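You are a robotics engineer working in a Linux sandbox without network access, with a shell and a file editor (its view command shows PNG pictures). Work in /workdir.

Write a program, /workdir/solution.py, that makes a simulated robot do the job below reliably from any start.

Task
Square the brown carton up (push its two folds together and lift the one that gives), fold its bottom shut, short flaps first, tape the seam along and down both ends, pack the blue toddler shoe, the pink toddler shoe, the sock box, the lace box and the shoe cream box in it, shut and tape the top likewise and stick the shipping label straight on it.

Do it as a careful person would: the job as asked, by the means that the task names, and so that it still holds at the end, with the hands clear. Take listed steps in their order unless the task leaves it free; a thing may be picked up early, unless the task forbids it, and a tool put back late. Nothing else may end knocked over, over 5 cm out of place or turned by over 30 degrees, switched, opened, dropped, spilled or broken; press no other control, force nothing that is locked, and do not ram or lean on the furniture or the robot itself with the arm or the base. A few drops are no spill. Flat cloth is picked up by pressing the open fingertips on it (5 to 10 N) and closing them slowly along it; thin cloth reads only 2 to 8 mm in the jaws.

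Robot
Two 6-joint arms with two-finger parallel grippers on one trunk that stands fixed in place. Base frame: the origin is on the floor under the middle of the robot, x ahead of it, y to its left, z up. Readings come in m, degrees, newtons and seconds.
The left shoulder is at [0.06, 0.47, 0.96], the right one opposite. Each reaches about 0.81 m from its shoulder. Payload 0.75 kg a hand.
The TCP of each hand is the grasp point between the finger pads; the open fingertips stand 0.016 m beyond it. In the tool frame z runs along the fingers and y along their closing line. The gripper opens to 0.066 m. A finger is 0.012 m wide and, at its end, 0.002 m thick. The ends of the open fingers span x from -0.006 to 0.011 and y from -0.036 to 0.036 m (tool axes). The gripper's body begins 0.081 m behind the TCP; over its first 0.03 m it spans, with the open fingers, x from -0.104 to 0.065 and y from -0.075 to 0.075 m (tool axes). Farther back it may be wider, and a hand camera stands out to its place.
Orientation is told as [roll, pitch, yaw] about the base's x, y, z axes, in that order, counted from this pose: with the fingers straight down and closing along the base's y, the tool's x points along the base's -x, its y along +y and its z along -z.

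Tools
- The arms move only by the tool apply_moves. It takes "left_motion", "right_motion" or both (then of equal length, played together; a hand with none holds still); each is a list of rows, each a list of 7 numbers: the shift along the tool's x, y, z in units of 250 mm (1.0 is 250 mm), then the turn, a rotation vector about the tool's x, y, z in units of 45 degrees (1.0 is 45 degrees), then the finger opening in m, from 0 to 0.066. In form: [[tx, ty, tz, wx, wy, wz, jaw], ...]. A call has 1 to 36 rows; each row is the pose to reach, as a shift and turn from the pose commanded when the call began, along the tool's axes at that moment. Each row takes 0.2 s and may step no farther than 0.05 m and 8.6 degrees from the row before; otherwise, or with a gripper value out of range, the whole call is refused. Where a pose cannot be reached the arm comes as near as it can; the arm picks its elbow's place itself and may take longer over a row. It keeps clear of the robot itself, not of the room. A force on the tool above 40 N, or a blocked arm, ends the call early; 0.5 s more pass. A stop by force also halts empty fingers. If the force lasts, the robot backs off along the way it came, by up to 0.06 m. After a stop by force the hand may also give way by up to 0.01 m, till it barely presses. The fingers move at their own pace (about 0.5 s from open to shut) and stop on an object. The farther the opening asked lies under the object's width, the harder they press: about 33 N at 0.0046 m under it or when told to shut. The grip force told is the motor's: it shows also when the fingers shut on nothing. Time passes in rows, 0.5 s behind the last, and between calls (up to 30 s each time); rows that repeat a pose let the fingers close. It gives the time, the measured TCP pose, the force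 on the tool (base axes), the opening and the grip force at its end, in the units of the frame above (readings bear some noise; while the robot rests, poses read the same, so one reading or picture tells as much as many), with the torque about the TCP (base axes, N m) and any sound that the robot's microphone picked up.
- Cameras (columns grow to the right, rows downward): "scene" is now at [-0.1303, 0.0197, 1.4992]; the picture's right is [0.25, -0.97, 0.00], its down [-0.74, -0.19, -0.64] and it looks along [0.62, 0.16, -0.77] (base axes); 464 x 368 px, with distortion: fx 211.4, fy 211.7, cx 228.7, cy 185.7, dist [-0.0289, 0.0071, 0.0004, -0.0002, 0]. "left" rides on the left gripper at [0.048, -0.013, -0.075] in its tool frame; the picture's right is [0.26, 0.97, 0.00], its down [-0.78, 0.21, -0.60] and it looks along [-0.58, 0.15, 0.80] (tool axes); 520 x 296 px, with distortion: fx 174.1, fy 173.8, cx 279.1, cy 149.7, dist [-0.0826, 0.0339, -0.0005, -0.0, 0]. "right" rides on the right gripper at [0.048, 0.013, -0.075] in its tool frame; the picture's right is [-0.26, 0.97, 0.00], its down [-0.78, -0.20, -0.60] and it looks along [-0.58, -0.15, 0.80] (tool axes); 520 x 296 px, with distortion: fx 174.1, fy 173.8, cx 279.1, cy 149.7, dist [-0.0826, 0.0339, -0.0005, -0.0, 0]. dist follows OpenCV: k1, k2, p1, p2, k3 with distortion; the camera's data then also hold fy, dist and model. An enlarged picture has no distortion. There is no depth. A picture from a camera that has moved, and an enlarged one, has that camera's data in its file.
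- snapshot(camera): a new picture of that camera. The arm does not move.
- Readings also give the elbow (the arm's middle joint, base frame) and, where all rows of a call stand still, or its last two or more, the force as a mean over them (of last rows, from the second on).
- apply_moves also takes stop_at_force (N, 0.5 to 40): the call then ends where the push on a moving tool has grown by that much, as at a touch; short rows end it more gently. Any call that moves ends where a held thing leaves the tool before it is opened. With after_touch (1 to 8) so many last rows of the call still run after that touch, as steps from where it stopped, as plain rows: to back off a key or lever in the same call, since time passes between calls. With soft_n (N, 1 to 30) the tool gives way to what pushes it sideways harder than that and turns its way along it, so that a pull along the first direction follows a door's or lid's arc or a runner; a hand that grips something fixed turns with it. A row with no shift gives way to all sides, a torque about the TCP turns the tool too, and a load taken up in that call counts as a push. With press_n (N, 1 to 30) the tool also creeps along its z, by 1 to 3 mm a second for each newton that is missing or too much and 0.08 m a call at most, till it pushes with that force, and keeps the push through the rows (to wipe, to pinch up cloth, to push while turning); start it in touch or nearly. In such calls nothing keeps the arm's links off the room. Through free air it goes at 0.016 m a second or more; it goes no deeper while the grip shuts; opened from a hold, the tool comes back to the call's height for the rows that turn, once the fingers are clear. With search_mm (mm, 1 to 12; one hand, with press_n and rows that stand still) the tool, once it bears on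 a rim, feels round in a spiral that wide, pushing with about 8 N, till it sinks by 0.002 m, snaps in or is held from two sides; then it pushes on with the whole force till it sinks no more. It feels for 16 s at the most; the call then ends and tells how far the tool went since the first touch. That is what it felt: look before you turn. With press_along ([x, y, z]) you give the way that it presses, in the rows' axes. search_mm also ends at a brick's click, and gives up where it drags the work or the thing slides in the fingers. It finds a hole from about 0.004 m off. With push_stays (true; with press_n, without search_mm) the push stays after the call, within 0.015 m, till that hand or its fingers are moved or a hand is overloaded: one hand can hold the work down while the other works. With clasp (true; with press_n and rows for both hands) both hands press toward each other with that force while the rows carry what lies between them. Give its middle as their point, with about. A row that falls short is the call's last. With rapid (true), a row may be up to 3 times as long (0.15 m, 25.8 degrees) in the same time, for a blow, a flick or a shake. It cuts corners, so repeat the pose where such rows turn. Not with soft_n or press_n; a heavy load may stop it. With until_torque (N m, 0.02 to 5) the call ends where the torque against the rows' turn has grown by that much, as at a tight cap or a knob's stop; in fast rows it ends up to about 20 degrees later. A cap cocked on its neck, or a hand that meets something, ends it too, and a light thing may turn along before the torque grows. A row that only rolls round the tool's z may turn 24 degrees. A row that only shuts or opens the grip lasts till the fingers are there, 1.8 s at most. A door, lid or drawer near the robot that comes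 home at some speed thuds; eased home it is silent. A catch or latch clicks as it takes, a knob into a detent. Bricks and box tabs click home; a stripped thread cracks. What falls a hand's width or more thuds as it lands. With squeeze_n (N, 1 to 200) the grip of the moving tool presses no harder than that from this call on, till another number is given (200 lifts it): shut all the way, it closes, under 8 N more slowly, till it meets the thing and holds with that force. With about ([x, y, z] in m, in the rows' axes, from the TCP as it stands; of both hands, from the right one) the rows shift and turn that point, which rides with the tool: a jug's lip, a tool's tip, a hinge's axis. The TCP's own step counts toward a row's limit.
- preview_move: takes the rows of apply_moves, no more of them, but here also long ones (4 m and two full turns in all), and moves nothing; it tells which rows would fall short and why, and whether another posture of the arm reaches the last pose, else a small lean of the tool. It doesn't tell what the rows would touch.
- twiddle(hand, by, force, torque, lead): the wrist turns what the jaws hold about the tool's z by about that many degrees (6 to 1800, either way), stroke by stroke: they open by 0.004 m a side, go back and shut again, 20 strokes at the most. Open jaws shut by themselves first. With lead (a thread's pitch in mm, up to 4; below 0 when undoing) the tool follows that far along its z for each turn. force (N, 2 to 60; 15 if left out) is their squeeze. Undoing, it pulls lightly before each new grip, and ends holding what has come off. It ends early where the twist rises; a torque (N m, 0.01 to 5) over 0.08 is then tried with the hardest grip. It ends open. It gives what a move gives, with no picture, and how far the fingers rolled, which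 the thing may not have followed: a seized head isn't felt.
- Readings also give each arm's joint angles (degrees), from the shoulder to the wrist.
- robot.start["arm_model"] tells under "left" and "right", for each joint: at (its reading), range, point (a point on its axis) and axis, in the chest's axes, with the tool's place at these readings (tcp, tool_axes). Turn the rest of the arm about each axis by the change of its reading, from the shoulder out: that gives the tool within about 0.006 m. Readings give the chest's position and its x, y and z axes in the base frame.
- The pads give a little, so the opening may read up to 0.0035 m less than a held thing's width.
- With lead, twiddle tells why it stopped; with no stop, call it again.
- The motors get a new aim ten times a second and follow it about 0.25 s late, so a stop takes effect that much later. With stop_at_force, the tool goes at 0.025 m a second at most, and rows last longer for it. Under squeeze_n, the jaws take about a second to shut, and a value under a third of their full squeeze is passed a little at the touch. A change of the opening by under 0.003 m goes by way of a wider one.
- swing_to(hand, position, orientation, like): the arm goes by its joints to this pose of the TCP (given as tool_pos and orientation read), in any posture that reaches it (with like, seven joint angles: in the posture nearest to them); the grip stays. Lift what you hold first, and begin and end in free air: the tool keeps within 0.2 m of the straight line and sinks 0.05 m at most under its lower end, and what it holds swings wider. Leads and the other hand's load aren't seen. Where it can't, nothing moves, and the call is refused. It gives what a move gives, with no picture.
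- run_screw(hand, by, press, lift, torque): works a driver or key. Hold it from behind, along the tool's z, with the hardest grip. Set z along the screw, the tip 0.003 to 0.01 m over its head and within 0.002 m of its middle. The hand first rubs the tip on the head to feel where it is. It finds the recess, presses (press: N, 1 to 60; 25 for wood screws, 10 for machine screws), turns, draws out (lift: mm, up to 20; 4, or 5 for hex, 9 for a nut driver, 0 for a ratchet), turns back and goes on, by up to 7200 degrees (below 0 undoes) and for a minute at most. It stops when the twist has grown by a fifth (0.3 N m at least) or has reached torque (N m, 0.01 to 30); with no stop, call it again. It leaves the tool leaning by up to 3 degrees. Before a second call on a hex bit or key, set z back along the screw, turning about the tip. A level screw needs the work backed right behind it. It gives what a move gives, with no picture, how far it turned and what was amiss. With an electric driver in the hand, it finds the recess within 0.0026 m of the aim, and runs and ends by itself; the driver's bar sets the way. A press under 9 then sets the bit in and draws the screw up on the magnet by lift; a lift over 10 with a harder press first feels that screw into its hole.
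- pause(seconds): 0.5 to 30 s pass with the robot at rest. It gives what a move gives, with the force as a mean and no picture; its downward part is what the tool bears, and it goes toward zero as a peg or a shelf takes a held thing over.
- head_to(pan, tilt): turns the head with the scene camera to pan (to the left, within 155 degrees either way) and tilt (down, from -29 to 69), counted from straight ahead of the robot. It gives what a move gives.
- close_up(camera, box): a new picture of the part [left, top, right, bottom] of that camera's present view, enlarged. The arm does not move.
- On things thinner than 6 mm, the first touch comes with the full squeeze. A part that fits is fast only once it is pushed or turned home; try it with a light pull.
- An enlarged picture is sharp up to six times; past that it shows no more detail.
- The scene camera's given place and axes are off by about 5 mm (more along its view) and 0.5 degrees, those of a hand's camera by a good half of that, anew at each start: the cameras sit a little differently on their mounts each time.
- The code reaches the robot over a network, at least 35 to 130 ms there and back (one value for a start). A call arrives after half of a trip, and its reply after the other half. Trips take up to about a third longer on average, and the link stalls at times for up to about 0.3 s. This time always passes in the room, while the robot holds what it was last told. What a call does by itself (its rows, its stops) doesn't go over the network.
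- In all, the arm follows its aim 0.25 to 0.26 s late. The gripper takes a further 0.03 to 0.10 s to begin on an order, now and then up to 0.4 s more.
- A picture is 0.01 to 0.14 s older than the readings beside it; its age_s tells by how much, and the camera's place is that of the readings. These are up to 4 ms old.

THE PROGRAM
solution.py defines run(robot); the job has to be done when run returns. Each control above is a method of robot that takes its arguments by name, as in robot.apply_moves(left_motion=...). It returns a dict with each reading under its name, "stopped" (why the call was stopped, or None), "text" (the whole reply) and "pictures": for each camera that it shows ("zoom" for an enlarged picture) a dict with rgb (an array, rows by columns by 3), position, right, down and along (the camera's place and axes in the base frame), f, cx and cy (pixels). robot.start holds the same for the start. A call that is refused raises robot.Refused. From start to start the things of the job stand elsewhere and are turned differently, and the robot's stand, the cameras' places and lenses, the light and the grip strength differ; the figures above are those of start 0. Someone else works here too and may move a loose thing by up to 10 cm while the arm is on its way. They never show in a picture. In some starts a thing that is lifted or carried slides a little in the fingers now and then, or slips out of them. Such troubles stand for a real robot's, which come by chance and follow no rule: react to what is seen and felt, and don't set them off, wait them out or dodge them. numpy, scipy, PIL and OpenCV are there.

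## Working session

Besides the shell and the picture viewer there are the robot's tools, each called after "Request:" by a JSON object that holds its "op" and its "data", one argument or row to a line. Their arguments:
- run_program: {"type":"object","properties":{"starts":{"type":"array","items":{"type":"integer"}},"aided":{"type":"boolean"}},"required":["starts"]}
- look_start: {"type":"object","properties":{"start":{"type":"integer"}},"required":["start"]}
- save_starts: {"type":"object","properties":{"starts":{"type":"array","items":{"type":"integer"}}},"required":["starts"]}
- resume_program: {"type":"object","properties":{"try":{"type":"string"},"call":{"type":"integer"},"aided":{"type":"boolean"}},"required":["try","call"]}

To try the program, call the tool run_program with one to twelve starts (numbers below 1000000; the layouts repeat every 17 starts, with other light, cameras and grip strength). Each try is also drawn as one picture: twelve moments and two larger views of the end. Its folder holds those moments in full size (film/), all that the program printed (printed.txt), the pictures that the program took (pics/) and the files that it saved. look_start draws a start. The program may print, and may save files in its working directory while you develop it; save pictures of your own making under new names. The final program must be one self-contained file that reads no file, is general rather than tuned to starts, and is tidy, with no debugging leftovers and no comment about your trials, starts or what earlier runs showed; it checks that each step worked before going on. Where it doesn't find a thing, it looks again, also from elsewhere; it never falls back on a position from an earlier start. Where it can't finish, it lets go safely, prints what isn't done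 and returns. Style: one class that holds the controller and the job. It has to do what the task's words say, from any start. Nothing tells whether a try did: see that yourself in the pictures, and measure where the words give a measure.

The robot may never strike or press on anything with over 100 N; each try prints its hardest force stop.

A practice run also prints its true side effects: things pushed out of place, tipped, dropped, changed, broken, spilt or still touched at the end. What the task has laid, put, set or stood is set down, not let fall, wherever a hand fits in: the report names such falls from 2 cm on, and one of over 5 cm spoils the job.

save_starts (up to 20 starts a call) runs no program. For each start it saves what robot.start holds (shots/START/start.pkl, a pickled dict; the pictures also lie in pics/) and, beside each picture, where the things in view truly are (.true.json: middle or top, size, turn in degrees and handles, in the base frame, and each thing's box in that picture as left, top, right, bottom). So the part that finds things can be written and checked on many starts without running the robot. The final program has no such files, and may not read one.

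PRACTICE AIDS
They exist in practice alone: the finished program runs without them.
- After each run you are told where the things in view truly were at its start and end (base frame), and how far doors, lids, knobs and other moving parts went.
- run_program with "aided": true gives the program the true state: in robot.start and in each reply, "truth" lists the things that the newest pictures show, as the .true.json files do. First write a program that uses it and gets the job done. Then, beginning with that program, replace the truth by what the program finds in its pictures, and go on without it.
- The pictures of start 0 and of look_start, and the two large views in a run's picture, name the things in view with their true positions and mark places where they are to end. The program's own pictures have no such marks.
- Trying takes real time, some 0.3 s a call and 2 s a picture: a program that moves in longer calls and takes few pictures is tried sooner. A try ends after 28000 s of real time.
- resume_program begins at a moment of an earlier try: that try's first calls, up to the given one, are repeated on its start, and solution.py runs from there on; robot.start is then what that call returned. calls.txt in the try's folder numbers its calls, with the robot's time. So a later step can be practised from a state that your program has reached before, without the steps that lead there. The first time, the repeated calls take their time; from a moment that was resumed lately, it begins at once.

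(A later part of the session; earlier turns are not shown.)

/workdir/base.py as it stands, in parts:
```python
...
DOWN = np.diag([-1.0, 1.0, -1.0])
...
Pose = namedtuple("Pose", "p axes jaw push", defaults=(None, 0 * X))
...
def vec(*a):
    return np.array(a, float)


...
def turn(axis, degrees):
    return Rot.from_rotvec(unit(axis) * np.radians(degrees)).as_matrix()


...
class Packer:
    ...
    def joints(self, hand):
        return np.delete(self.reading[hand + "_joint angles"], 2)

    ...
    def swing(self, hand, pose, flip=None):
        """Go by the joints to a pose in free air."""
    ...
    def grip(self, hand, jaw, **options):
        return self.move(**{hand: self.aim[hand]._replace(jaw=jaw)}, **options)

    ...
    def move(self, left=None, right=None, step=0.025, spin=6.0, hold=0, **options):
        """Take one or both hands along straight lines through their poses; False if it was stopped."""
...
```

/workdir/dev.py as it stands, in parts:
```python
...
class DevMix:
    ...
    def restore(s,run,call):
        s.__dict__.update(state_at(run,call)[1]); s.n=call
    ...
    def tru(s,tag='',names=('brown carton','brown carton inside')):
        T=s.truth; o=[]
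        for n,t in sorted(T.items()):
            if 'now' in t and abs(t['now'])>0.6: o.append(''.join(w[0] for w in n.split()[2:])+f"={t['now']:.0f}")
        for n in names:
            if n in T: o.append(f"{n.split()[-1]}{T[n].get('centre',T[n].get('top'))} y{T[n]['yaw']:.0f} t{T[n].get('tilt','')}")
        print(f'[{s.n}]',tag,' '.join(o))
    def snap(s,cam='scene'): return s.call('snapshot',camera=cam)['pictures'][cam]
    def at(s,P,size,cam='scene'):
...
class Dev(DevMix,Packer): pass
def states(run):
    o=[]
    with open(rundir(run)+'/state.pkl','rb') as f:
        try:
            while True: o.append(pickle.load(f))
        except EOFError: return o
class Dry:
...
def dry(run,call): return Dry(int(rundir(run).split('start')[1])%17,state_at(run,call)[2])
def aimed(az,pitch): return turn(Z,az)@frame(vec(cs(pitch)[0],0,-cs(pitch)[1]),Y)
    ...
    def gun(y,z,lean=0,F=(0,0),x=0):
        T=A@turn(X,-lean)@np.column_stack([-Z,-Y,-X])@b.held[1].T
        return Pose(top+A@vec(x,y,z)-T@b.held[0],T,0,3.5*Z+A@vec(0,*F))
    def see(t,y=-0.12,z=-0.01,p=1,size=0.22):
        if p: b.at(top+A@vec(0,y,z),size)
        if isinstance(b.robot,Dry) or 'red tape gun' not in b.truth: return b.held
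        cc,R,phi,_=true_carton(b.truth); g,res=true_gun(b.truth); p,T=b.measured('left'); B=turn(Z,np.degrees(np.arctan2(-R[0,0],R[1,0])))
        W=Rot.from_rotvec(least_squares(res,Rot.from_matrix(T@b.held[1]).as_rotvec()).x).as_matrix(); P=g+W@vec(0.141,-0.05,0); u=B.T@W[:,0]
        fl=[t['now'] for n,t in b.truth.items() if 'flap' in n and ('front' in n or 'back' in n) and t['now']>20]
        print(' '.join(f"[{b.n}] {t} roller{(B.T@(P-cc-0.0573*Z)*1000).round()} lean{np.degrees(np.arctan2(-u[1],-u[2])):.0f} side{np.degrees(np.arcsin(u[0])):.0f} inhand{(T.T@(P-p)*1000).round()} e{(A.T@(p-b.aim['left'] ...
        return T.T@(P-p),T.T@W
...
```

```bash
cd /workdir && cat dev.py && cat solution.py && cat exp25.py && cat exp26.py && cat exp29.py && cat lay.py mont.py
```

```text
import sys,os,time,pickle,glob,json
import numpy as np, cv2, warnings; warnings.simplefilter("ignore")
from base import *
from lib import proj,ray,onz,loadpic
np.set_printoptions(precision=3,suppress=True,linewidth=160)
class DevMix:
    n=0; truth={}
    def call(s,name,**k):
        r=super().call(name,**k); s.n+=1
        if r.get('truth'): s.truth={t['name']:t for t in r['truth']}
        if r.get('stopped'): print('STOP',s.n,r['stopped'][:90])
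        for k,v in r.items():
            if 'reach' in k or 'sound' in k or 'hear' in k and v!='rip': print('!!',s.n,k[:20],v)
        if 'left_tool_pos' in r and not getattr(s.robot,'dry',0)==1:
            with open('state.pkl','ab') as f: pickle.dump((r['time_s'],{k:v for k,v in s.__dict__.items() if k not in('robot','reading','sc')},{k:v for k,v in r.items() if k not in('pictures',)}),f)
        return r
    def restore(s,run,call):
        s.__dict__.update(state_at(run,call)[1]); s.n=call
    def rep(s,tag='',hs=HANDS):
        o=f"[{s.n}] {tag}"
        for h in hs:
            p,R=s.measured(h)
            o+=f" {h[0]}{p} e{np.round((p-s.aim[h][0])*1e3).astype(int)} F{np.round(s.force(h)).astype(int)} w{s.width(h)}"
        print(' '.join(o.split()))
    def tru(s,tag='',names=('brown carton','brown carton inside')):
        T=s.truth; o=[]
        for n,t in sorted(T.items()):
            if 'now' in t and abs(t['now'])>0.6: o.append(''.join(w[0] for w in n.split()[2:])+f"={t['now']:.0f}")
        for n in names:
            if n in T: o.append(f"{n.split()[-1]}{T[n].get('centre',T[n].get('top'))} y{T[n]['yaw']:.0f} t{T[n].get('tilt','')}")
        print(f'[{s.n}]',tag,' '.join(o))
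    def snap(s,cam='scene'): return s.call('snapshot',camera=cam)['pictures'][cam]
    def at(s,P,size,cam='scene'):
        P=np.asarray(P,float)
        if cam=='scene':
            if not hasattr(s,'sc'): s.sc=s.snap()
            pic=s.sc; W,H=464,368
        else:
            p,R=s.measured(cam); g=SIDE[cam]
            pic=dict(position=p+R@vec(0.048,-0.013*g,-0.075),right=R@vec(0.26*g,0.97,0),down=R@vec(-0.78,0.21*g,-0.6),along=R@vec(-0.58,0.15*g,0.8),f=174.1,cx=279.1,cy=149.7); W,H=520,296
        u,v=proj(pic,P); w=min(size/2/np.linalg.norm(P-pic['position'])*pic['f'],W/2-1); h=w*H/W
        u=np.clip(u,w,W-w); v=np.clip(v,h,H-h)
        return s.call('close_up',camera=cam,box=[int(b) for b in (u-w,v-h,u+w,v+h)])['pictures']['zoom']
class Dev(DevMix,Packer): pass
def states(run):
    o=[]
    with open(rundir(run)+'/state.pkl','rb') as f:
        try:
            while True: o.append(pickle.load(f))
        except EOFError: return o
class Dry:
    dry=1
    class Refused(Exception): pass
    def __init__(s,start=14,reading=None):
        s.start=pickle.load(open(f'/workdir/shots/{start}/start.pkl','rb')); s.start.update(reading or {}); s.r=dict(s.start)
    def put(s,h,p,R,q):
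        s.r=dict(s.r); s.r[h+'_tool_pos']=list(p); s.r[h+'_orientation']=Rot.from_matrix(R@DOWN).as_euler('xyz',degrees=True); s.r[h+'_joint angles']=np.insert(q,2,0)
    def swing_to(s,hand,position,orientation,like):
        q=np.delete(like,2); s.put(hand,*forward(hand,q)[:2],q); print('  swing',hand[0],q.astype(int)); return s.r
    def apply_moves(s,**k):
        for h in HANDS:
            if h+'_motion' in k:
                p0=np.array(s.r[h+'_tool_pos']); R0=Rot.from_euler('xyz',s.r[h+'_orientation'],degrees=True).as_matrix()@DOWN; q=np.delete(s.r[h+'_joint angles'],2)
                for w in np.array(k[h+'_motion']):
                    p=p0+R0@w[:3]*0.25; R=R0@Rot.from_rotvec(w[3:6]*45,degrees=True).as_matrix(); q=nearest(h,p,R,q)
                s.put(h,p,R,q); s.r[h+'_gripper_width']=w[6]
        return s.r
    def pause(s,**k): return s.r
    head_to=pause
    def snapshot(s,camera): return {'pictures':s.start['pictures']}
    def close_up(s,camera,box): return {'pictures':{'zoom':s.start['pictures'][camera]}}
def true_carton(T):
    """middle, axes (length toward the left wall, front->back, bottom->top), rack angle"""
    g=lambda n:T.get('brown carton '+n)
    W={w:g(w+' wall') for w in ('left','right','back') if g(w+' wall')}
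    phi=[180-t['now'] if w=='back' else t['now'] for w,t in W.items()]
    phi=phi[0] if phi else 90.
    c,s=cs(phi); d=vec(-c,s,0); n=vec(s,c,0)
    A=[];B=[]
    loc={'left':0.125*X,'right':-0.125*X,'back':0.085*d,'front':-0.085*d}; out={'left':n,'right':-n,'back':Y,'front':-Y}
    for w,t in W.items(): A.append(loc[w]+0.00175*out[w]);B.append(t['centre'])
    for w in loc:
        for e,sg in (('bottom',-1),('top',1)):
            t=g(f'{w} {e} flap')
            if t:
                a=loc[w]+0.00175*out[w]+sg*Z*(0.052 if w in('left','right') else 0.0555); ax=np.cross(sg*Z,-out[w])
                for k in (-0.08,0.08): A.append(a+k*ax); B.append(vec(*t['pivot'])+k*vec(*t['axis']))
    A=np.array(A);B=np.array(B)
    R=Rot.align_vectors(B-B.mean(0),A-A.mean(0))[0].as_matrix(); p=B.mean(0)-R@A.mean(0)
    return p,R,phi,np.abs(A@R.T+p-B).max()
def _tc(s,tag=''):
    try:
        p,R,phi,e=true_carton(s.truth)
        s.tru(f"{tag} c{p} yaw{np.degrees(np.arctan2(-R[0,0],R[1,0])):.0f} ax{np.round(R[:,2],2)}",()); return p,R
    except Exception as e: print('no truth'); return vec(0.36,0.1,0.88),np.column_stack([Y,X,-Z])
DevMix.tc=_tc
def both(L): return {h:[o[h] for o in L] for h in L[0]}
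def state_at(run,call):
    L=[l.split() for l in open(rundir(run)+'/calls.txt')]
    later=sum(int(l[0])>call and l[3] not in('snapshot','close_up') for l in L)
    return states(run)[-1-later]
def rundir(run): return glob.glob('/workdir/runs/%03d*'%run)[0] if isinstance(run,int) else '/workdir/runs/'+run
def dry(run,call): return Dry(int(rundir(run).split('start')[1])%17,state_at(run,call)[2])
def aimed(az,pitch): return turn(Z,az)@frame(vec(cs(pitch)[0],0,-cs(pitch)[1]),Y)
def _see(b,t,p=1,C=vec(0.38,0.08,0.92),size=0.6):
    if p: b.at(C,size)
    b.rep(); c,R=b.tc(t); return c,turn(Z,np.degrees(np.arctan2(-R[0,0],R[1,0])))
DevMix.see=_see
def true_gun(T):
    t=T['red tape gun']; c=vec(*t['centre']); d=vec(*t['handles'][0])-c; best=[]
    def res(x):
        R=Rot.from_rotvec(x).as_matrix()
        return np.r_[(R@vec(-0.0933,-0.017,0)-d)*1000,np.degrees(np.arccos(np.clip(R[2,2],-1,1)))-t['tilt'],(np.abs(R[2])@t['size']-np.ptp(t['foot_top_z']))*500]
    return c,res
def _tg(b,tag='',guess=None):
    if 'red tape gun' not in b.truth or isinstance(b.robot,Dry): return
    c,res=true_gun(b.truth); p,T=b.measured('left')
    r=least_squares(res,Rot.from_matrix(T@b.held[1]).as_rotvec()); R=Rot.from_rotvec(r.x).as_matrix(); P=c+R@vec(0.141,-0.05,0)
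    print(' '.join(f"[{b.n}] {tag} roller{P} u{R[:,0].round(2)} w{R[:,2].round(2)} inhand{(T.T@(P-p)*1000).round()} {Rot.from_matrix(DOWN.T@T.T@R).as_rotvec(degrees=True).round()} fit{r.cost:.0f}".split()))
    return T.T@(P-p),T.T@R
DevMix.tg=_tg
def _gunkit(b,c,A):
    top=c+0.0573*Z
    def gun(y,z,lean=0,F=(0,0),x=0):
        T=A@turn(X,-lean)@np.column_stack([-Z,-Y,-X])@b.held[1].T
        return Pose(top+A@vec(x,y,z)-T@b.held[0],T,0,3.5*Z+A@vec(0,*F))
    def see(t,y=-0.12,z=-0.01,p=1,size=0.22):
        if p: b.at(top+A@vec(0,y,z),size)
        if isinstance(b.robot,Dry) or 'red tape gun' not in b.truth: return b.held
        cc,R,phi,_=true_carton(b.truth); g,res=true_gun(b.truth); p,T=b.measured('left'); B=turn(Z,np.degrees(np.arctan2(-R[0,0],R[1,0])))
        W=Rot.from_rotvec(least_squares(res,Rot.from_matrix(T@b.held[1]).as_rotvec()).x).as_matrix(); P=g+W@vec(0.141,-0.05,0); u=B.T@W[:,0]
        fl=[t['now'] for n,t in b.truth.items() if 'flap' in n and ('front' in n or 'back' in n) and t['now']>20]
        print(' '.join(f"[{b.n}] {t} roller{(B.T@(P-cc-0.0573*Z)*1000).round()} lean{np.degrees(np.arctan2(-u[1],-u[2])):.0f} side{np.degrees(np.arcsin(u[0])):.0f} inhand{(T.T@(P-p)*1000).round()} e{(A.T@(p-b.aim['left'].p)*1000).round()} F{(A.T@b.force('left')).round()} M{(A.T@b.reading['left_wrist_torque']).round(1)} w{b.width('left')} box{(A.T@(cc-c)*1000).round()} {fl}".replace('. ',' ').replace('.]',']').split()))
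        return T.T@(P-p),T.T@W
    return gun,see
DevMix.gunkit=_gunkit
import sys
sys.path.insert(0,'/workdir')
from dev import *
AT=31,116
def run(robot):
    b=Dev(robot); b.restore(*AT)
    c,A=b.see('',0); top=c+0.0573*Z; gun,see=b.gunkit(c,A)
    b.move(left=[gun(-0.138,0.016,0,F=(1,2),x=-0.008),gun(-0.115,0.02,0,F=(2,1),x=-0.008)],step=0.005); b.held=see('over',p=0)
    b.move(left=[gun(-0.11,0.012,0,F=(2,-7)),gun(-0.085,0.012,0,F=(2,-7))],step=0.005); see('top')
    b.move(right=[b.shifted('right',0.02*Z,push=0*Z),tip(top+A@vec(0.06,0.0,0.02),aimed(95,40),0)]); b.move(right=tip(top+A@vec(0.065,0.0,0),aimed(95,40),0,-12*Z)); see('aside',y=0,size=0.5)
    for y in (-0.05,0,0.04):
        b.move(left=gun(y,0.02,0),step=0.005); see('air',y=y-0.03,p=y>0)
    for F in (0,2,4,6):
        b.move(left=gun(0.04+F*0.008,0.012,10,F=(0,-F)),step=0.005); b.move(left=gun(0.056+F*0.008,0.012,10,F=(0,-F)),step=0.005); see(F,y=0.02,size=0.3)
if __name__=='__main__': run(dry(*AT))
import sys
sys.path.insert(0,'/workdir')
from dev import *
def crease(c,A,inw,up,jaw,F=(0,0)):
    o={}
    for h,g in SIDE.items():
        R=A@aimed(0,72) if g>0 else A@aimed(180,72)
        o[h]=tip(c+A@vec(0.015*g,g*(0.127-inw+jaw/2),0.052+up),R,jaw,-A@vec(0,g*F[0],F[1]))
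    return o
def long(c,A,a,r,pitch,F=0):
    return {h:tip(c+A@vec(-g*(0.087-r*cs(a)[1]+0.005*cs(a)[0]),0.015*g,0.0555+r*cs(a)[0]+0.006*cs(a)[1]),aimed((-55,95)[g<0],pitch),0,F*A@vec(g*cs(a)[0],0,-cs(a)[1])) for h,g in SIDE.items()}
def run(robot):
    b=Dev(robot); b.restore(24)
    c,A=b.see('',0)
    o=crease(c,A,-0.01,0.12,0.06)
    for h in HANDS: b.swing(h,o[h])
    b.move(**both([crease(c,A,*x) for x in ((0.0,0.06,0.06),(0.04,0.04,0.06),(0.045,0,0.06,(0,4)),(0.04,-0.03,0.06,(-2,3)))]),step=0.01); b.see('in')
    b.move(**crease(c,A,0.012,-0.03,0.016),step=0.005,hold=3); b.see('sq')
    b.move(**crease(c,A,0.04,-0.03,0.06),step=0.01)
    b.move(**crease(c,A,0.04,0.12,0.06)); c,A=b.see('rel')
    o=long(c+0.07*Z,A,-25,0.07,40)
    for h in HANDS: b.swing(h,o[h])
    b.move(**long(c,A,-20,0.07,40))
    b.move(**both([long(c,A,a,0.065,40,F) for a,F in ((0,0),(20,3))]),step=0.008); b.see(20)
    b.move(**both([long(c,A,a,0.065,40,F) for a,F in ((45,4),)]),step=0.008); b.see(45,0)
    b.move(**both([long(c,A,a,0.06,45,F) for a,F in ((70,5),(90,6))]),step=0.008); b.see(90)
if __name__=='__main__': run(dry(24))
import sys
sys.path.insert(0,'/workdir')
from dev import *
def run(robot):
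    b=Dev(robot); b.restore(25)
    c,A=b.see('',0); top=c+0.0575*Z
    b.move(left=tip(top+A@vec(-0.05,0.07,0),aimed(-55,45),0,-8*Z),right=tip(top+A@vec(0.022,0.07,0),aimed(95,38),0,-7*Z),step=0.008); b.see('slid',0)
    b.move(right=[tip(top+A@vec(0.022-j*0.354,0.07-j*0.354,0),aimed(95,38),j,-7*Z) for j in np.linspace(0,0.066,9)]); c,A=b.see('open')
    b.move(right=b.shifted('right',0,push=-12*Z))
    b.move(left=b.shifted('left',vec(0,0.08,0.08),push=0*Z,jaw=0.066)); b.see('left off')
    G=turn(Z,10); H=vec(0.474,0.409,0.762)+G@vec(-0.047,-0.017,0)
    b.move(left=[Pose(H+0.15*Z,G@DOWN,0.05),Pose(H+0.05*Z,G@DOWN)])
    b.move(left=Pose(H,G@DOWN),step=0.01); b.grip('left',0); b.rep('grip',['left'])
    b.held=(DOWN.T@vec(0.188,-0.033,0.007),DOWN.T); b.snap('left'); b.tg()
    R=G@turn(X,-90)@DOWN
    b.move(left=[Pose(H+0.03*Z,G@DOWN,0,3.5*Z),Pose(H+0.1*Z,G@turn(X,-40)@DOWN,0,3.5*Z)],step=0.015); b.at(H,0.6); b.tg('lift')
    W=A@np.column_stack([-Z,-Y,-X]); T=W@b.held[1].T
    b.move(left=Pose(vec(0.36,0.3,1.1),T,0,3.5*Z)); b.at(vec(0.36,0.3,1.0),0.5); b.tg('hang'); b.rep(); b.snap('left')
if __name__=='__main__': run(dry(25))
import sys
sys.path.insert(0,'/workdir')
from dev import *
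def run(robot):
    b=Dev(robot); b.restore(26)
    c,A=b.see('',0); top=c+0.0573*Z
    G=turn(Z,10); H=vec(0.474,0.409,0.762)+G@vec(-0.047,-0.017,0); T=G@turn(Z,180)@DOWN
    b.swing('left',Pose(H+0.2*Z,T,0.05),flip=False)
    b.move(left=Pose(H+0.05*Z,T)); b.move(left=Pose(H,T),step=0.01); b.grip('left',0); b.rep('grip',['left'])
    b.held=(T.T@G@vec(0.188,-0.033,0.007),T.T@G)
    b.move(left=[Pose(H+0.2*Z,T,0,3.5*Z),Pose(vec(0.4,0.36,1.14),T,0,3.5*Z)]); b.at(H+0.25*Z,0.6); b.held=b.tg('lift') or b.held
    s=np.sign(b.joints('left')[5])
    b.move(left=[Pose(vec(0.4,0.36,1.14),turn(Z,-s*a)@T,0,3.5*Z) for a in (90,180)]); b.at(H+0.25*Z,0.6)
    b.held=b.tg('swung') or (turn(Y,-40)@b.held[0],turn(Y,-40)@b.held[1])
    def gun(y,z,lean=0,F=(0,0),x=0):
        T=A@turn(X,-lean)@np.column_stack([-Z,-Y,-X])@b.held[1].T
        return Pose(top+A@vec(x,y,z)-T@b.held[0],T,0,3.5*Z+A@vec(0,*F))
    def see(t,y=-0.13,z=-0.02,p=1):
        c,_=b.see(t,p,top+A@vec(0,y,z),0.3); h=b.tg()
        if h: print('   local',(A.T@(b.measured('left')[0]+b.measured('left')[1]@h[0]-c-0.0573*Z)*1000).round())
        return h or b.held
    b.move(left=[gun(-0.05,0.06,x=-0.1),gun(-0.18,0.05)]); b.held=see('over')
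    b.move(left=gun(-0.17,-0.055)); b.held=see('pre')
    b.move(left=gun(-0.141,-0.055),step=0.005); see('touch',p=0)
    b.move(left=gun(-0.135,-0.055,F=(3,0)),step=0.005); see('press')
    b.move(left=gun(-0.135,-0.03,F=(3,2)),step=0.005); see('up1')
    b.move(left=gun(-0.135,-0.0,F=(3,2)),step=0.005); see('up2')
    b.move(left=[gun(-0.132,0.01,F=(2,0)),gun(-0.12,0.012,F=(3,-4)),gun(-0.08,0.012,F=(3,-5))],step=0.005); see('top')
if __name__=='__main__': run(dry(26,3))
import json,glob,cv2,numpy as np
def truth(s):
    T={}
    for f in glob.glob(f'/workdir/shots/{s}/pics/*true.json'):
        d=json.load(open(f))
        for t in (d if isinstance(d,list) else d.get('things',d)): T[t['name']]=t
    return T
if __name__=='__main__':
    ims=[]
    for s in range(17):
        T=truth(s); im=np.full((230,390,3),255,np.uint8)
        px=lambda p:(int((0.8-p[1])*270),int((0.95-p[0])*270))
        def rect(c,a,b,yaw,col,off=0):
            u=np.array([np.cos(np.radians(yaw)),np.sin(np.radians(yaw))]); v=np.array([-u[1],u[0]]); c=np.array(c[:2])+off*u
            cv2.polylines(im,[np.array([px(c+i*a/2*u+j*b/2*v) for i,j in((1,1),(1,-1),(-1,-1),(-1,1))])],True,col,1)
        for y in np.arange(-0.6,0.8,0.2): cv2.line(im,px((0.1,y)),px((0.95,y)),(150,)*3 if abs(y)<0.01 else (230,)*3)
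        for x in (0.2,0.4,0.6,0.8): cv2.line(im,px((x,-0.7)),px((x,0.8)),(230,)*3)
        for n,col in (('blue toddler shoe',(255,0,0)),('pink toddler shoe',(255,0,255)),('sock box',(0,100,255)),('lace box',(0,180,180)),('shoe cream box',(0,150,0)),('shipping label',(0,0,0))):
            if n in T: t=T[n]; rect(t['centre'],*t['size'][:2],t['yaw'],col)
        t=T['brown carton inside']; rect(np.array(t['top'])+[0.05,0,0],0.42,0.28,t['yaw'],(0,70,140),0.085)
        cv2.putText(im,str(s),(3,14),0,0.5,(0,0,0)); im[:,-1]=0; im[-1]=0; ims.append(im)
    ims+= [ims[0]*0]*3
    cv2.imwrite('pics/a.png',np.vstack([np.hstack(ims[i:i+4]) for i in range(0,20,4)]))
#!/usr/bin/env python3
# mont.py RUN [cols] [width] [sel...] -> pics/a.png
import sys,glob,cv2,numpy as np,os
run=sorted(glob.glob('/workdir/runs/*'))[-1] if sys.argv[1]=='-' else glob.glob(f'/workdir/runs/{int(sys.argv[1]):03d}_*')[0]
cols=int(sys.argv[2]); w=int(sys.argv[3])
fs=sorted(glob.glob(run+'/pics/*.png'),key=lambda f:int(os.path.basename(f).split('_')[0]))
fs=[f for f in fs if not os.path.basename(f).startswith('000')]
if len(sys.argv)>4:
    if sys.argv[4]=='film': fs=sorted(glob.glob(run+'/film/*.png'))
    elif sys.argv[4].startswith('g:'): fs=sorted(glob.glob(run+'/'+sys.argv[4][2:]))
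    elif ':' in sys.argv[4]: fs=eval('fs['+sys.argv[4]+']')
    else: fs=[fs[int(i)] for i in sys.argv[4:]]
ims=[]
for f in fs:
    im=cv2.imread(f); s=min(w/im.shape[1],0.8*w/im.shape[0]); im=cv2.resize(im,None,fx=s,fy=s,interpolation=cv2.INTER_AREA if s<1 else cv2.INTER_CUBIC)
    cv2.putText(im,os.path.basename(f)[:-4],(3,14),0,0.45,(0,255,255),1); ims.append(im)
h=max(i.shape[0] for i in ims); rows=-(-len(ims)//cols)
out=np.zeros((rows*h,cols*w,3),np.uint8)
for k,im in enumerate(ims): out[k//cols*h:k//cols*h+im.shape[0],k%cols*w:k%cols*w+im.shape[1]]=im[:,:w]
cv2.imwrite('/workdir/pics/a.png',out); print(run,len(fs),out.shape)
```

View /workdir/start0/pics/000_scene.png

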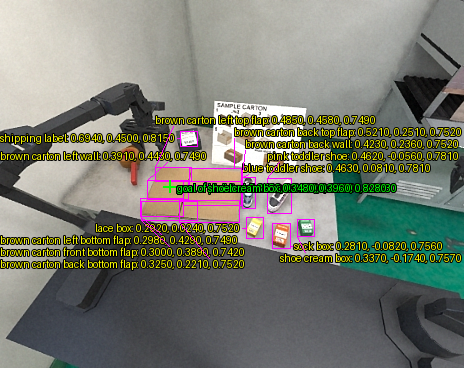

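```bash
cd /workdir && cat runs/032*/printed.txt | tail -22 && tail -25 runs/032*/calls.txt | cut -c1-100 && python3 mont.py 32 3 420 'g:pics/*zoom.png'
```

```text
[116] l[ 0.235 -0.039 1.171] e[16 5 3] F[-2 6 -8] w0.0223 r[0.386 0.116 0.956] e[-1 0 7] F[ 0 0 11] w0.0659
[116]  c[0.357 0.111 0.881] yaw-44 ax[ 0.  0. -1.] bbf=90 bw=92 fbf=90 lbf=90 lw=88 rbf=90 rw=88
[117] over roller[ 4 -122 18] lean2 side1 inhand[170 39 162] e[ 6 6 -2] F[ 7 -4 -0] M[ 0.1 -0.1 0.1] w0.0216 box[-0 -0 0] [90.3, 89.7]
[120] top roller[ 1 -85 12] lean-1 side-0 inhand[168 44 163] e[-2 -3 0] F[ 5 -5 6] M[-0.1 -0.1 -0 ] w0.0216 box[-0 -0 0] [90.3, 90.3]
[123] aside roller[ 5 -73 13] lean-1 side0 inhand[166 44 166] e[0 6 0] F[ 3 -3 4] M[ 0.1 -0 0 ] w0.0216 box[1 0 0] [90.3, 90.2]
[124] air roller[ -1 -47 14] lean-1 side-1 inhand[170 41 163] e[ 2 -0 -6] F[ 6 -4 -2] M[ 0.1 -0.1 0 ] w0.0216 box[1 0 0] [90.3, 90.2]
[125] air roller[ 5 1 17] lean-1 side-0 inhand[166 38 166] e[ 2 0 -3] F[ 7 -2 -1] M[ 0.1 -0 0 ] w0.0216 box[1 0 0] [90.3, 90.2]
!! 126 heard snap
[127] air roller[ 4 36 17] lean0 side-0 inhand[165 35 165] e[ 1 -1 -4] F[ 5 -1 -1] M[ 0.1 -0 0 ] w0.0216 box[1 0 0] [90.3, 90.2]
[130] 0 roller[ 8 52 16] lean10 side1 inhand[158 32 166] e[-1 1 -2] F[-4 -2 -8] M[ 0.2 -0.1 0.1] w0.0216 box[ 1 0 -0] [90.3, 90.2]
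[133] 2 roller[10 66 14] lean11 side1 inhand[157 31 166] e[ 1 1 -5] F[-6 -1 -8] M[ 0.2 -0.1 0 ] w0.0216 box[ 1 0 -0] [90.3, 90.1]
[136] 4 roller[ 7 83 13] lean10 side1 inhand[159 31 165] e[ 1 1 -6] F[-6 -2 -8] M[ 0.2 -0.1 0.1] w0.0216 box[ 1 0 -0] [90.3, 90.1]
[139] 6 roller[ 5 95 13] lean11 side1 inhand[159 29 165] e[ 0 -0 -6] F[-4 -3 -4] M[0.1 0 0.1] w0.0216 box[ 1 0 -0] [90.3, 90.1]
115 181.8 s apply_moves
116 181.9 s close_up
117 184.8 s apply_moves
118 187.4 s apply_moves
119 187.5 s snapshot
120 187.6 s close_up
121 189.8 s apply_moves
122 191.4 s apply_moves
123 191.5 s close_up
124 193.8 s apply_moves
125 196.6 s apply_moves
126 199.0 s apply_moves
127 199.1 s close_up
128 201.6 s apply_moves
129 203.0 s apply_moves
130 203.1 s close_up
131 203.9 s apply_moves
132 205.3 s apply_moves
133 205.4 s close_up
134 206.3 s apply_moves
135 207.7 s apply_moves
136 207.8 s close_up
137 208.6 s apply_moves
138 210.0 s apply_moves
139 210.1 s close_up
/workdir/runs/032_start14 8 (1008, 1260, 3)
```

View /workdir/pics/a.png

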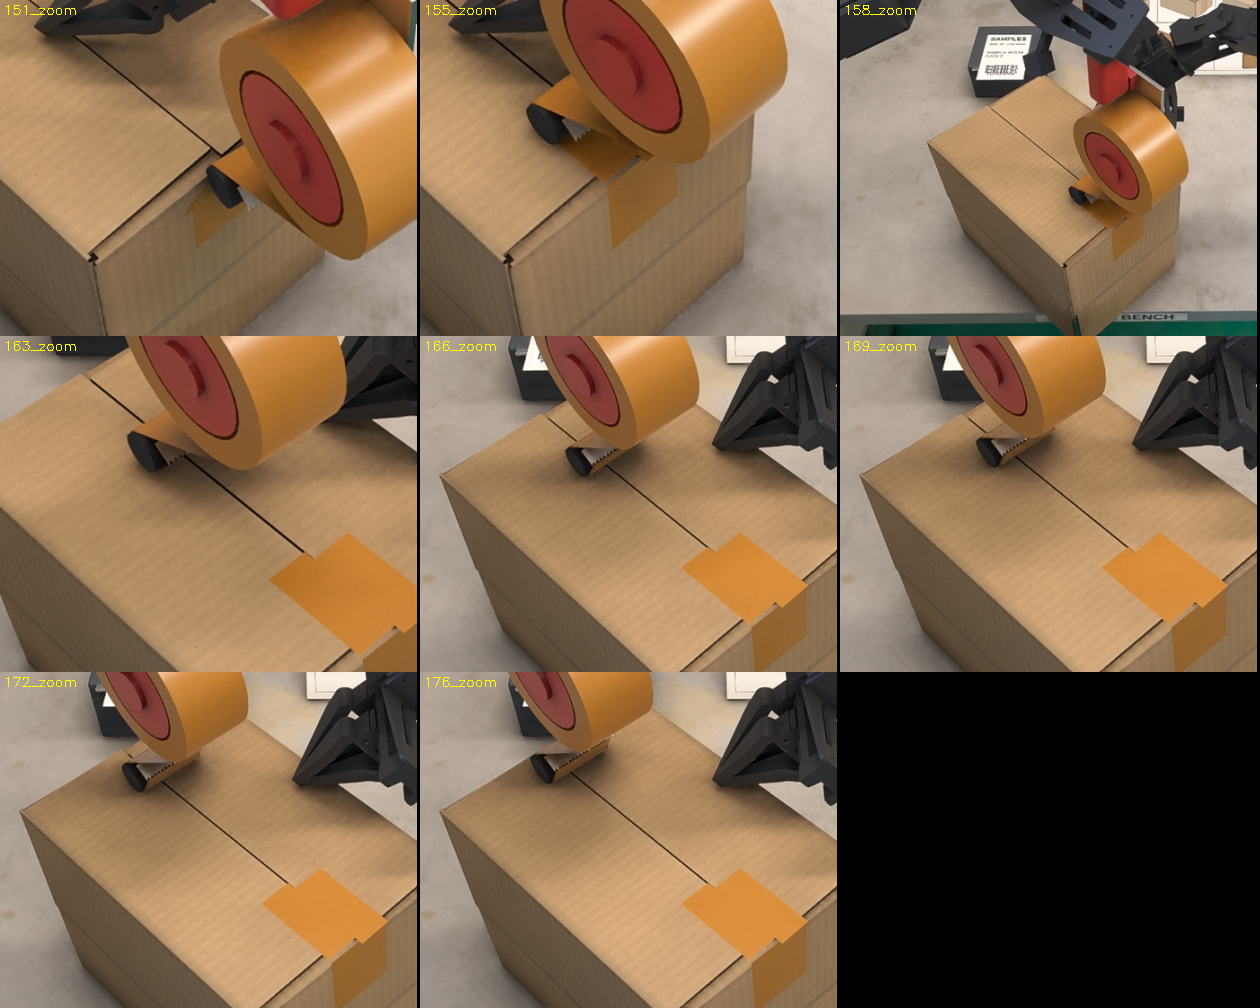

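```bash
cd /workdir && cp solution.py exp32.py && cat > solution.py <<'E'
import sys
sys.path.insert(0,'/workdir')
from dev import *
AT=32,123
def run(robot):
    b=Dev(robot); b.restore(*AT)
    c,A=b.see('',0); top=c+0.0573*Z; gun,see=b.gunkit(c,A)
    for y,l in ((-0.03,10),(0.02,25),(0.07,40),(0.12,55)):
        b.move(left=gun(y,0.010,l,F=(2,-8)),step=0.005); b.held=see('top',y=y-0.03,p=y>0.05,size=0.35); print(b.joints('left').round())
    b.move(left=[gun(0.133,0.008,60,F=(0,-4)),gun(0.14,-0.005,62,F=(-3,-2)),gun(0.138,-0.015,62,F=(-6,-2))],step=0.004); see('edge',y=0.12,size=0.3); b.snap('left')
    b.move(left=gun(0.138,-0.06,62,F=(-6,-2)),step=0.005); see('down',y=0.12,size=0.3); b.snap('left'); print(b.joints('left').round())
    for l in (52,42,32,22):
        b.move(left=gun(0.138+max(0,40-l)*0.0004,-0.065,l,F=(-4,-2)),step=0.005); see(l,p=0); print(b.reading.get('heard'))
    b.snap('left')
if __name__=='__main__': run(dry(*AT))
E
python3 solution.py
```

```text
[123] l[0.284 0.008 1.183] e[5 4 0] F[ 0 -4 4] w0.0216 r[0.405 0.057 0.956] e[0 3 7] F[ 3 3 17] w0.0
[123]  c[0.358 0.111 0.881] yaw-44 ax[-0. -0. -1.] bbf=90 bw=92 fbf=90 lbf=90 rbf=90 rw=88
[54.  1. 75. -0. 62. 12.]
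[ 30.   2.  78.  29.  64. -10.]
[ 11.  12.  72.  50.  76. -23.]
[ -2.  29.  58.  63.  89. -23.]
[ -2.  39.  61.  68.  90. -33.]
None
None
None
None
```

Request:
{"op": "resume_program", "data": {
  "try": "032_start14",
  "call": 123,
  "aided": true
}}

```text
start 14: the program ran to its end; ended at 227 s after 18 calls; force stops 0; side effects: pk carton back bottom is still touched; pk gun is still touched; picture: runs/033_start14/film.png
truly, at the start (base frame, m): blue toddler shoe middle [0.444, -0.457, 0.781], turned 1.0 degrees; brown carton inside top [0.405, 0.13, 0.828], turned -90.0 degrees; pink toddler shoe middle [0.594, -0.331, 0.781], turned -108.0 degrees; sock box middle [0.459, -0.301, 0.756], turned 68.0 degrees; lace box middle [0.327, -0.352, 0.752], turned -81.0 degrees; shoe cream box middle [0.485, -0.392, 0.757], turned -89.0 degrees; shipping label middle [0.685, 0.235, 0.815], turned -90.0 degrees; brown carton back bottom flap middle [0.356, -0.04, 0.752], turned to 0.0 degrees (shut 90.0, open 0.0); brown carton front bottom flap middle [0.356, 0.13, 0.742], turned to 0.0 degrees (shut 90.0, open 0.0); brown carton right wall middle [0.455, -0.08, 0.745], turned to 2.0 degrees (shut 90.0, open 0.0); brown carton right bottom flap middle [0.36, -0.08, 0.745], turned to -0.0 degrees (shut 90.0, open 0.0); brown carton left bottom flap middle [0.36, 0.17, 0.749], turned to 0.0 degrees (shut 90.0, open 0.0); brown carton back wall middle [0.455, -0.04, 0.752], turned to 178.0 degrees (shut 90.0, open 0.0); brown carton left wall middle [0.455, 0.17, 0.749], turned to 2.0 degrees (shut 90.0, open 0.0); brown carton back top flap middle [0.554, -0.04, 0.752], turned to 0.0 degrees (shut 90.0, open 0.0); brown carton front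 top flap middle [0.554, 0.13, 0.742], turned to 0.0 degrees (shut 90.0, open 0.0)
truly, at the end (base frame, m): brown carton middle [0.298, 0.173, 0.881], turned -134.0 degrees; blue toddler shoe middle [0.444, -0.457, 0.781], turned 1.0 degrees; brown carton inside top [0.361, 0.113, 0.931], turned -134.0 degrees; pink toddler shoe middle [0.594, -0.331, 0.781], turned -108.0 degrees; sock box middle [0.459, -0.301, 0.756], turned 68.0 degrees; lace box middle [0.327, -0.352, 0.752], turned -81.0 degrees; shoe cream box middle [0.485, -0.392, 0.757], turned -89.0 degrees; shipping label middle [0.685, 0.235, 0.815], turned -90.0 degrees; brown carton back bottom flap middle [0.387, 0.078, 0.937], turned to 90.3 degrees (shut 90.0, open 0.0); brown carton back wall middle [0.418, 0.048, 0.881], turned to 92.3 degrees (shut 90.0, open 0.0); brown carton right bottom flap middle [0.301, 0.049, 0.933], turned to 90.0 degrees (shut 90.0, open 0.0); red tape gun middle [0.478, 0.236, 1.019], turned -137.0 degrees; brown carton front bottom flap middle [0.329, 0.143, 0.937], turned to 90.3 degrees (shut 90.0, open 0.0); brown carton left bottom flap middle [0.415, 0.172, 0.933], turned to 90.0 degrees (shut 90.0, open 0.0); brown carton right wall middle [0.27, 0.019, 0.881], turned to 87.7 degrees (shut 90.0, open 0.0); brown carton left wall middle [0.447, 0.201, 0.881], turned to 87.7 degrees (shut 90.0, open 0.0)
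truly, parts that move: brown carton back bottom flap turns from 90 (shut) to 0 (open) degrees: 0 at the start, 0 to 90.3 on the way, 90.3 at the end; brown carton front bottom flap turns from 90 (shut) to 0 (open) degrees: 0 at the start, 0 to 90.3 on the way, 90.3 at the end; brown carton right wall turns from 90 (shut) to 0 (open) degrees: 2 at the start, 2 to 87.7 on the way, 87.7 at the end; brown carton right bottom flap turns from 90 (shut) to 0 (open) degrees: -0 at the start, -0 to 90 on the way, 90 at the end; brown carton left bottom flap turns from 90 (shut) to 0 (open) degrees: 0 at the start, 0 to 90 on the way, 90 at the end; brown carton back wall turns from 90 (shut) to 0 (open) degrees: 178 at the start, 92.3 to 178 on the way, 92.3 at the end; brown carton left wall turns from 90 (shut) to 0 (open) degrees: 2 at the start, 2 to 87.7 on the way, 87.7 at the end; brown carton back top flap turns from 90 (shut) to 0 (open) degrees: 0 at the start, 0 to 0 on the way, 0 at the end
[123] l[0.284 0.008 1.183] e[5 4 0] F[ 1 -4 4] w0.0216 r[0.405 0.057 0.956] e[0 3 7] F[ 2 3 17] w0.0
[123]  c[0.358 0.111 0.881] yaw-44 ax[-0. -0. -1.] bbf=90 bw=92 fbf=90 lbf=90 rbf=90 rw=88
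!! 124 heard rip, rip
[124] top roller[ 2 -26 12] lean9 side-0 inhand[165 38 162] e[ 0 4 -2] F[ 5 -2 5] M[-0.1 -0 0.1] w0.0216 box[ 0 -0 0] [90.3, 90.3]
[54.  1. 75.  0. 62. 12.]
!! 125 heard rip, rip
[125] top roller[ 1 18 13] lean26 side0 inhand[156 28 160] e[-0 4 -7] F[-5 -2 -1] M[-0.2 0 0 ] w0.0216 box[ 1 -0 -0] [90.3, 90.3]
[30.  1. 79. 29. 64. -8.]
!! 126 heard rip, rip, rip
[128] top roller[-2 73 13] lean41 side-0 inhand[151 21 157] e[-1 5 -6] F[-4 -4 -2] M[-0.4 0 0.1] w0.0216 box[ 1 -0 -0] [90.3, 90.3]
[ 11.  12.  75.  49.  76. -22.]
!! 129 heard rip, rip
[130] top roller[ -4 123 12] lean56 side0 inhand[150 16 155] e[-2 6 -6] F[-4 -3 -1] M[-0.4 0.1 0 ] w0.0218 box[ 1 -0 -0] [90.3, 90.3]
[ -1.  28.  63.  60.  87. -23.]
[132] edge roller[ -5 141 -37] lean57 side-2 inhand[149 31 151] e[ 5 -9 -10] F[ 2 5 -4] M[ 0.7 -0.1 0.1] w0.0221 box[ 1 -0 -0] [90.3, 90.3]
[135] down roller[ -3 141 -76] lean57 side-3 inhand[148 30 150] e[ 6 -12 -3] F[ 0 3 -2] M[ 0.7 -0 -0.1] w0.0221 box[ 1 -0 -0] [90.3, 90.3]
[ -2.  38.  65.  64.  87. -33.]
[137] 52 roller[ -4 141 -87] lean47 side-3 inhand[148 33 153] e[ 4 -12 -10] F[ 6 6 -5] M[ 0.3 -0.1 0 ] w0.0221 box[ 1 -0 -0] [90.3, 90.3]
None
[138] 42 roller[ -3 154 -83] lean37 side-2 inhand[149 35 154] e[ 2 -1 -6] F[ 5 8 -2] M[ 0.4 -0.1 -0.1] w0.0221 box[ 1 -0 -0] [90.3, 90.2]
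None
[139] 32 roller[ -2 167 -78] lean27 side-1 inhand[153 36 155] e[0 6 0] F[5 8 0] M[ 0.4 -0 -0.2] w0.0221 box[ 1 -0 -0] [90.3, 90.2]
None
[140] 22 roller[ -4 181 -69] lean17 side-1 inhand[159 38 154] e[-1 11 10] F[ 5 10 5] M[ 0.4 0 -0.1] w0.0221 box[ 1 -0 -0] [90.3, 90.2]
None
```

```bash
cd /workdir && ls runs/033*/pics | grep png | tr '\n' ' '; python3 mont.py 33 3 420 'g:pics/*zoom.png'; cp pics/a.png pics/b.png; python3 mont.py 33 2 520 'g:pics/*left.png'
```

```text
161_zoom.png 166_scene.png 167_zoom.png 169_zoom.png 171_zoom.png 172_left.png 175_zoom.png 176_left.png 181_left.png /workdir/runs/033_start14 5 (672, 1260, 3)
/workdir/runs/033_start14 3 (592, 1040, 3)
```

View /workdir/pics/b.png

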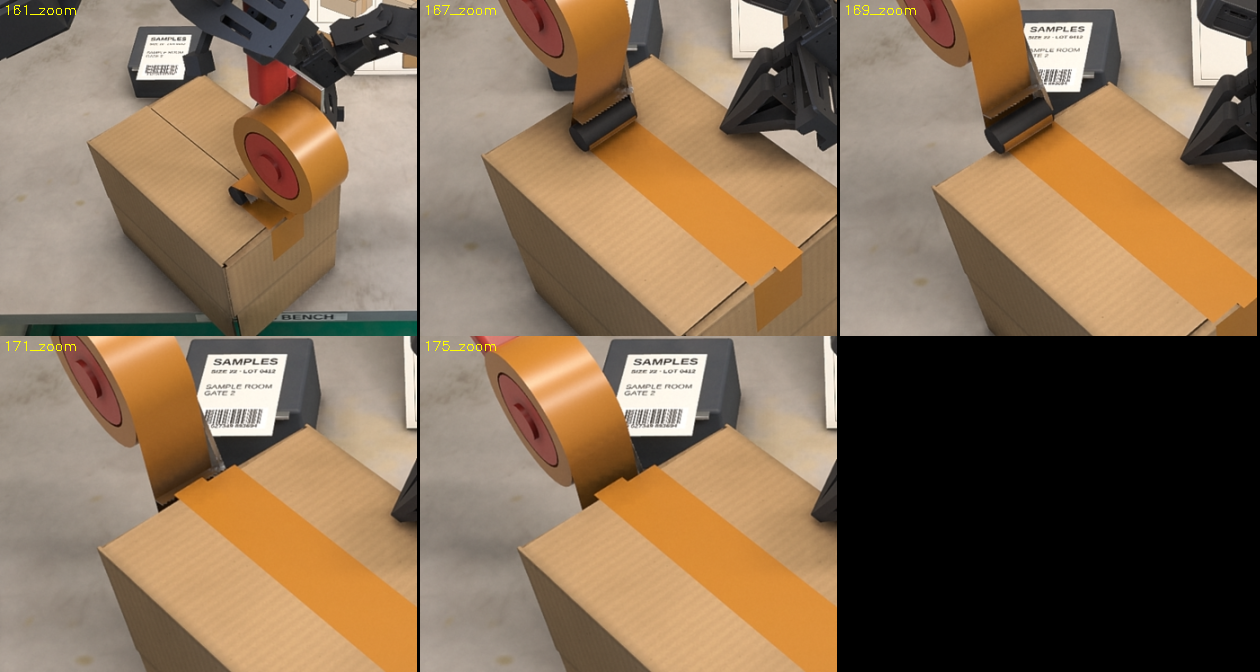

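View /workdir/pics/a.png

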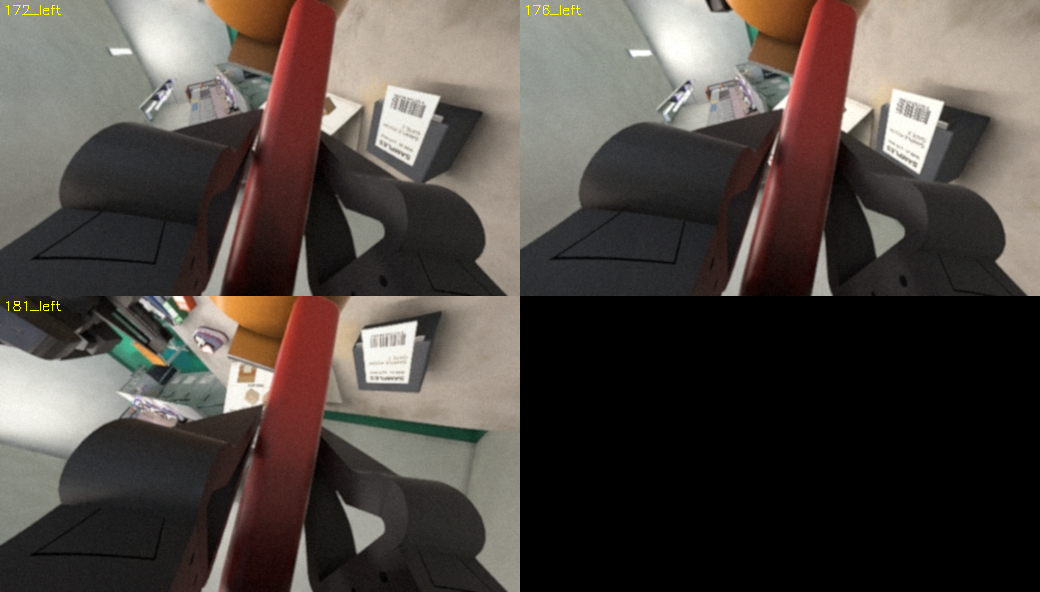

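```bash
cd /workdir && python3 -c "
from dev import *
for t,d,r in states(33): print(t,r.get('heard'))
"; ls runs/033*/film; python3 -c "
import cv2
im=cv2.imread('/workdir/runs/033_start14/film.png'); print(im.shape); cv2.imwrite('/workdir/pics/b.png',im[-int(im.shape[0]*0.4):])"
```

```text
196.2 rip, rip
201.5 rip, rip
206.8 rip, rip, rip
211.8 rip, rip
216.2 None
218.8 None
221.0 None
223.3 None
225.3 None
227.3 None
00_182s.png
01_182s.png
02_191s.png
03_191s.png
04_202s.png
05_202s.png
06_207s.png
07_207s.png
08_219s.png
09_219s.png
10_227s.png
11_227s.png
(1000, 1280, 3)
```

View /workdir/pics/b.png

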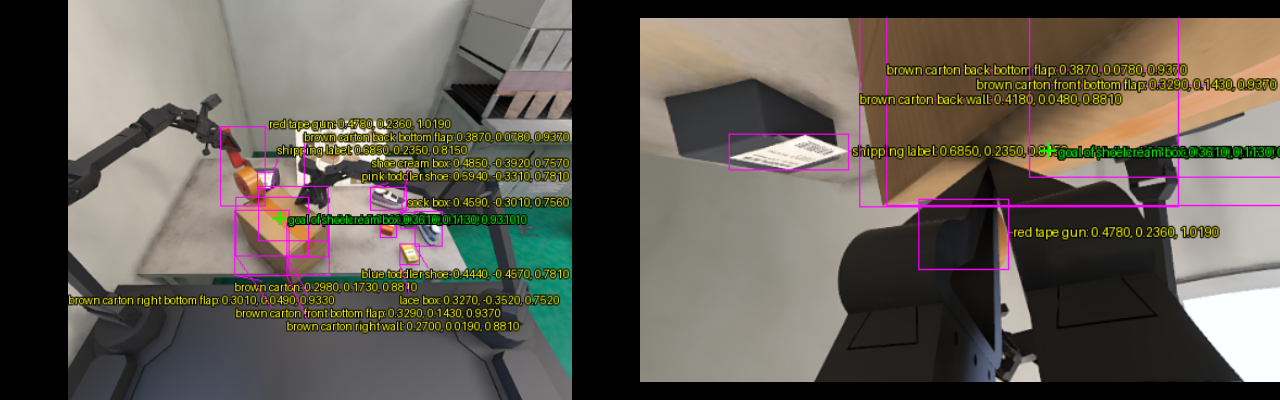

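```bash
cd /workdir && cp solution.py exp33.py && sed -i "s/ and v!='rip'//" dev.py && python3 -c "
from dev import *
for k in (31,32): print([(t,r.get('heard')) for t,d,r in states(k)])
" && cat > solution.py <<'E'
import sys
sys.path.insert(0,'/workdir')
from dev import *
AT=33,135
def run(robot):
    b=Dev(robot); b.restore(*AT)
    c,A=b.see('',0); top=c+0.0573*Z; gun,see=b.gunkit(c,A)
    for y in (0.16,0.18,0.2,0.22,0.24):
        b.move(left=gun(y,-0.06,57),step=0.005); see('pull',p=0)
    b.move(left=gun(0.2,0.05,20))
    G=turn(Z,10); T=G@turn(Z,180)@DOWN
    b.move(left=[Pose(vec(0.4,0.36,1.16),turn(Z,SG*a)@T,0,3.5*Z) for a in (180,90,0)])
    H=vec(0.474,0.409,0.762)+G@vec(-0.08,-0.017,0)
    b.move(left=Pose(H+0.2*Z+0.06*G[:,0],T,0,3.5*Z)); b.move(left=[Pose(H+0.1*Z+0.025*G[:,0],T,0,2*Z),Pose(H+0.005*Z,T,0)],step=0.01); b.at(H,0.5); b.grip('left',0.05); b.tru('',['red tape gun'])
    b.move(left=Pose(H+0.25*Z,T))
    b.swing('left',Pose(top+A@vec(0,0.25,0.04),aimed(-130,25))); b.at(top+A@vec(0,0.128,-0.04),0.3,'left')
SG=float(os.environ.get('SG',1))
if __name__=='__main__': run(dry(*AT))
E
python3 solution.py 2>&1 | tail -1;  SG=-1 python3 solution.py 2>&1 | tail -1
```

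```text
[(170.4, None), (171.8, None), (172.8, None), (174.5, None), (175.9, None), (177.5, None), (178.7, 'rip'), (180.3, None), (181.8, 'rip')]
[(184.8, None), (187.4, 'rip'), (189.8, 'rip'), (191.4, None), (193.8, None), (196.6, None), (199.0, 'snap'), (201.6, None), (203.0, None), (203.9, None), (205.3, None), (206.3, None), (207.7, None), (208.6, None), (210.0, None)]
base.Failure: the left arm cannot follow its way at [0.647 0.385 1.019] [ -9.  56.  26.  62.  98. -20.] None
base.Failure: the left arm cannot follow its way at [0.647 0.385 1.019] [ -9.  56.  26.  62.  98. -20.] None
```

```bash
cd /workdir && sed -i 's/for y in (0.16,0.18,0.2,0.22,0.24):/for y,l in ((0.16,57),(0.18,50),(0.2,40),(0.22,30),(0.24,20)):/; s/gun(y,-0.06,57)/gun(y,-0.06,l)/' solution.py; python3 solution.py 2>&1 | tail -1;  SG=-1 python3 solution.py 2>&1 | tail -1
```

```text
  swing l [   4   60   28   60  122 -105]
base.Failure: the left arm cannot follow its way at [0.4  0.36 1.16] [ 18.   3.  67.  -0. 110. 172.] [ 17.928   3.033  66.761  -0.    110.206 177.928]
```

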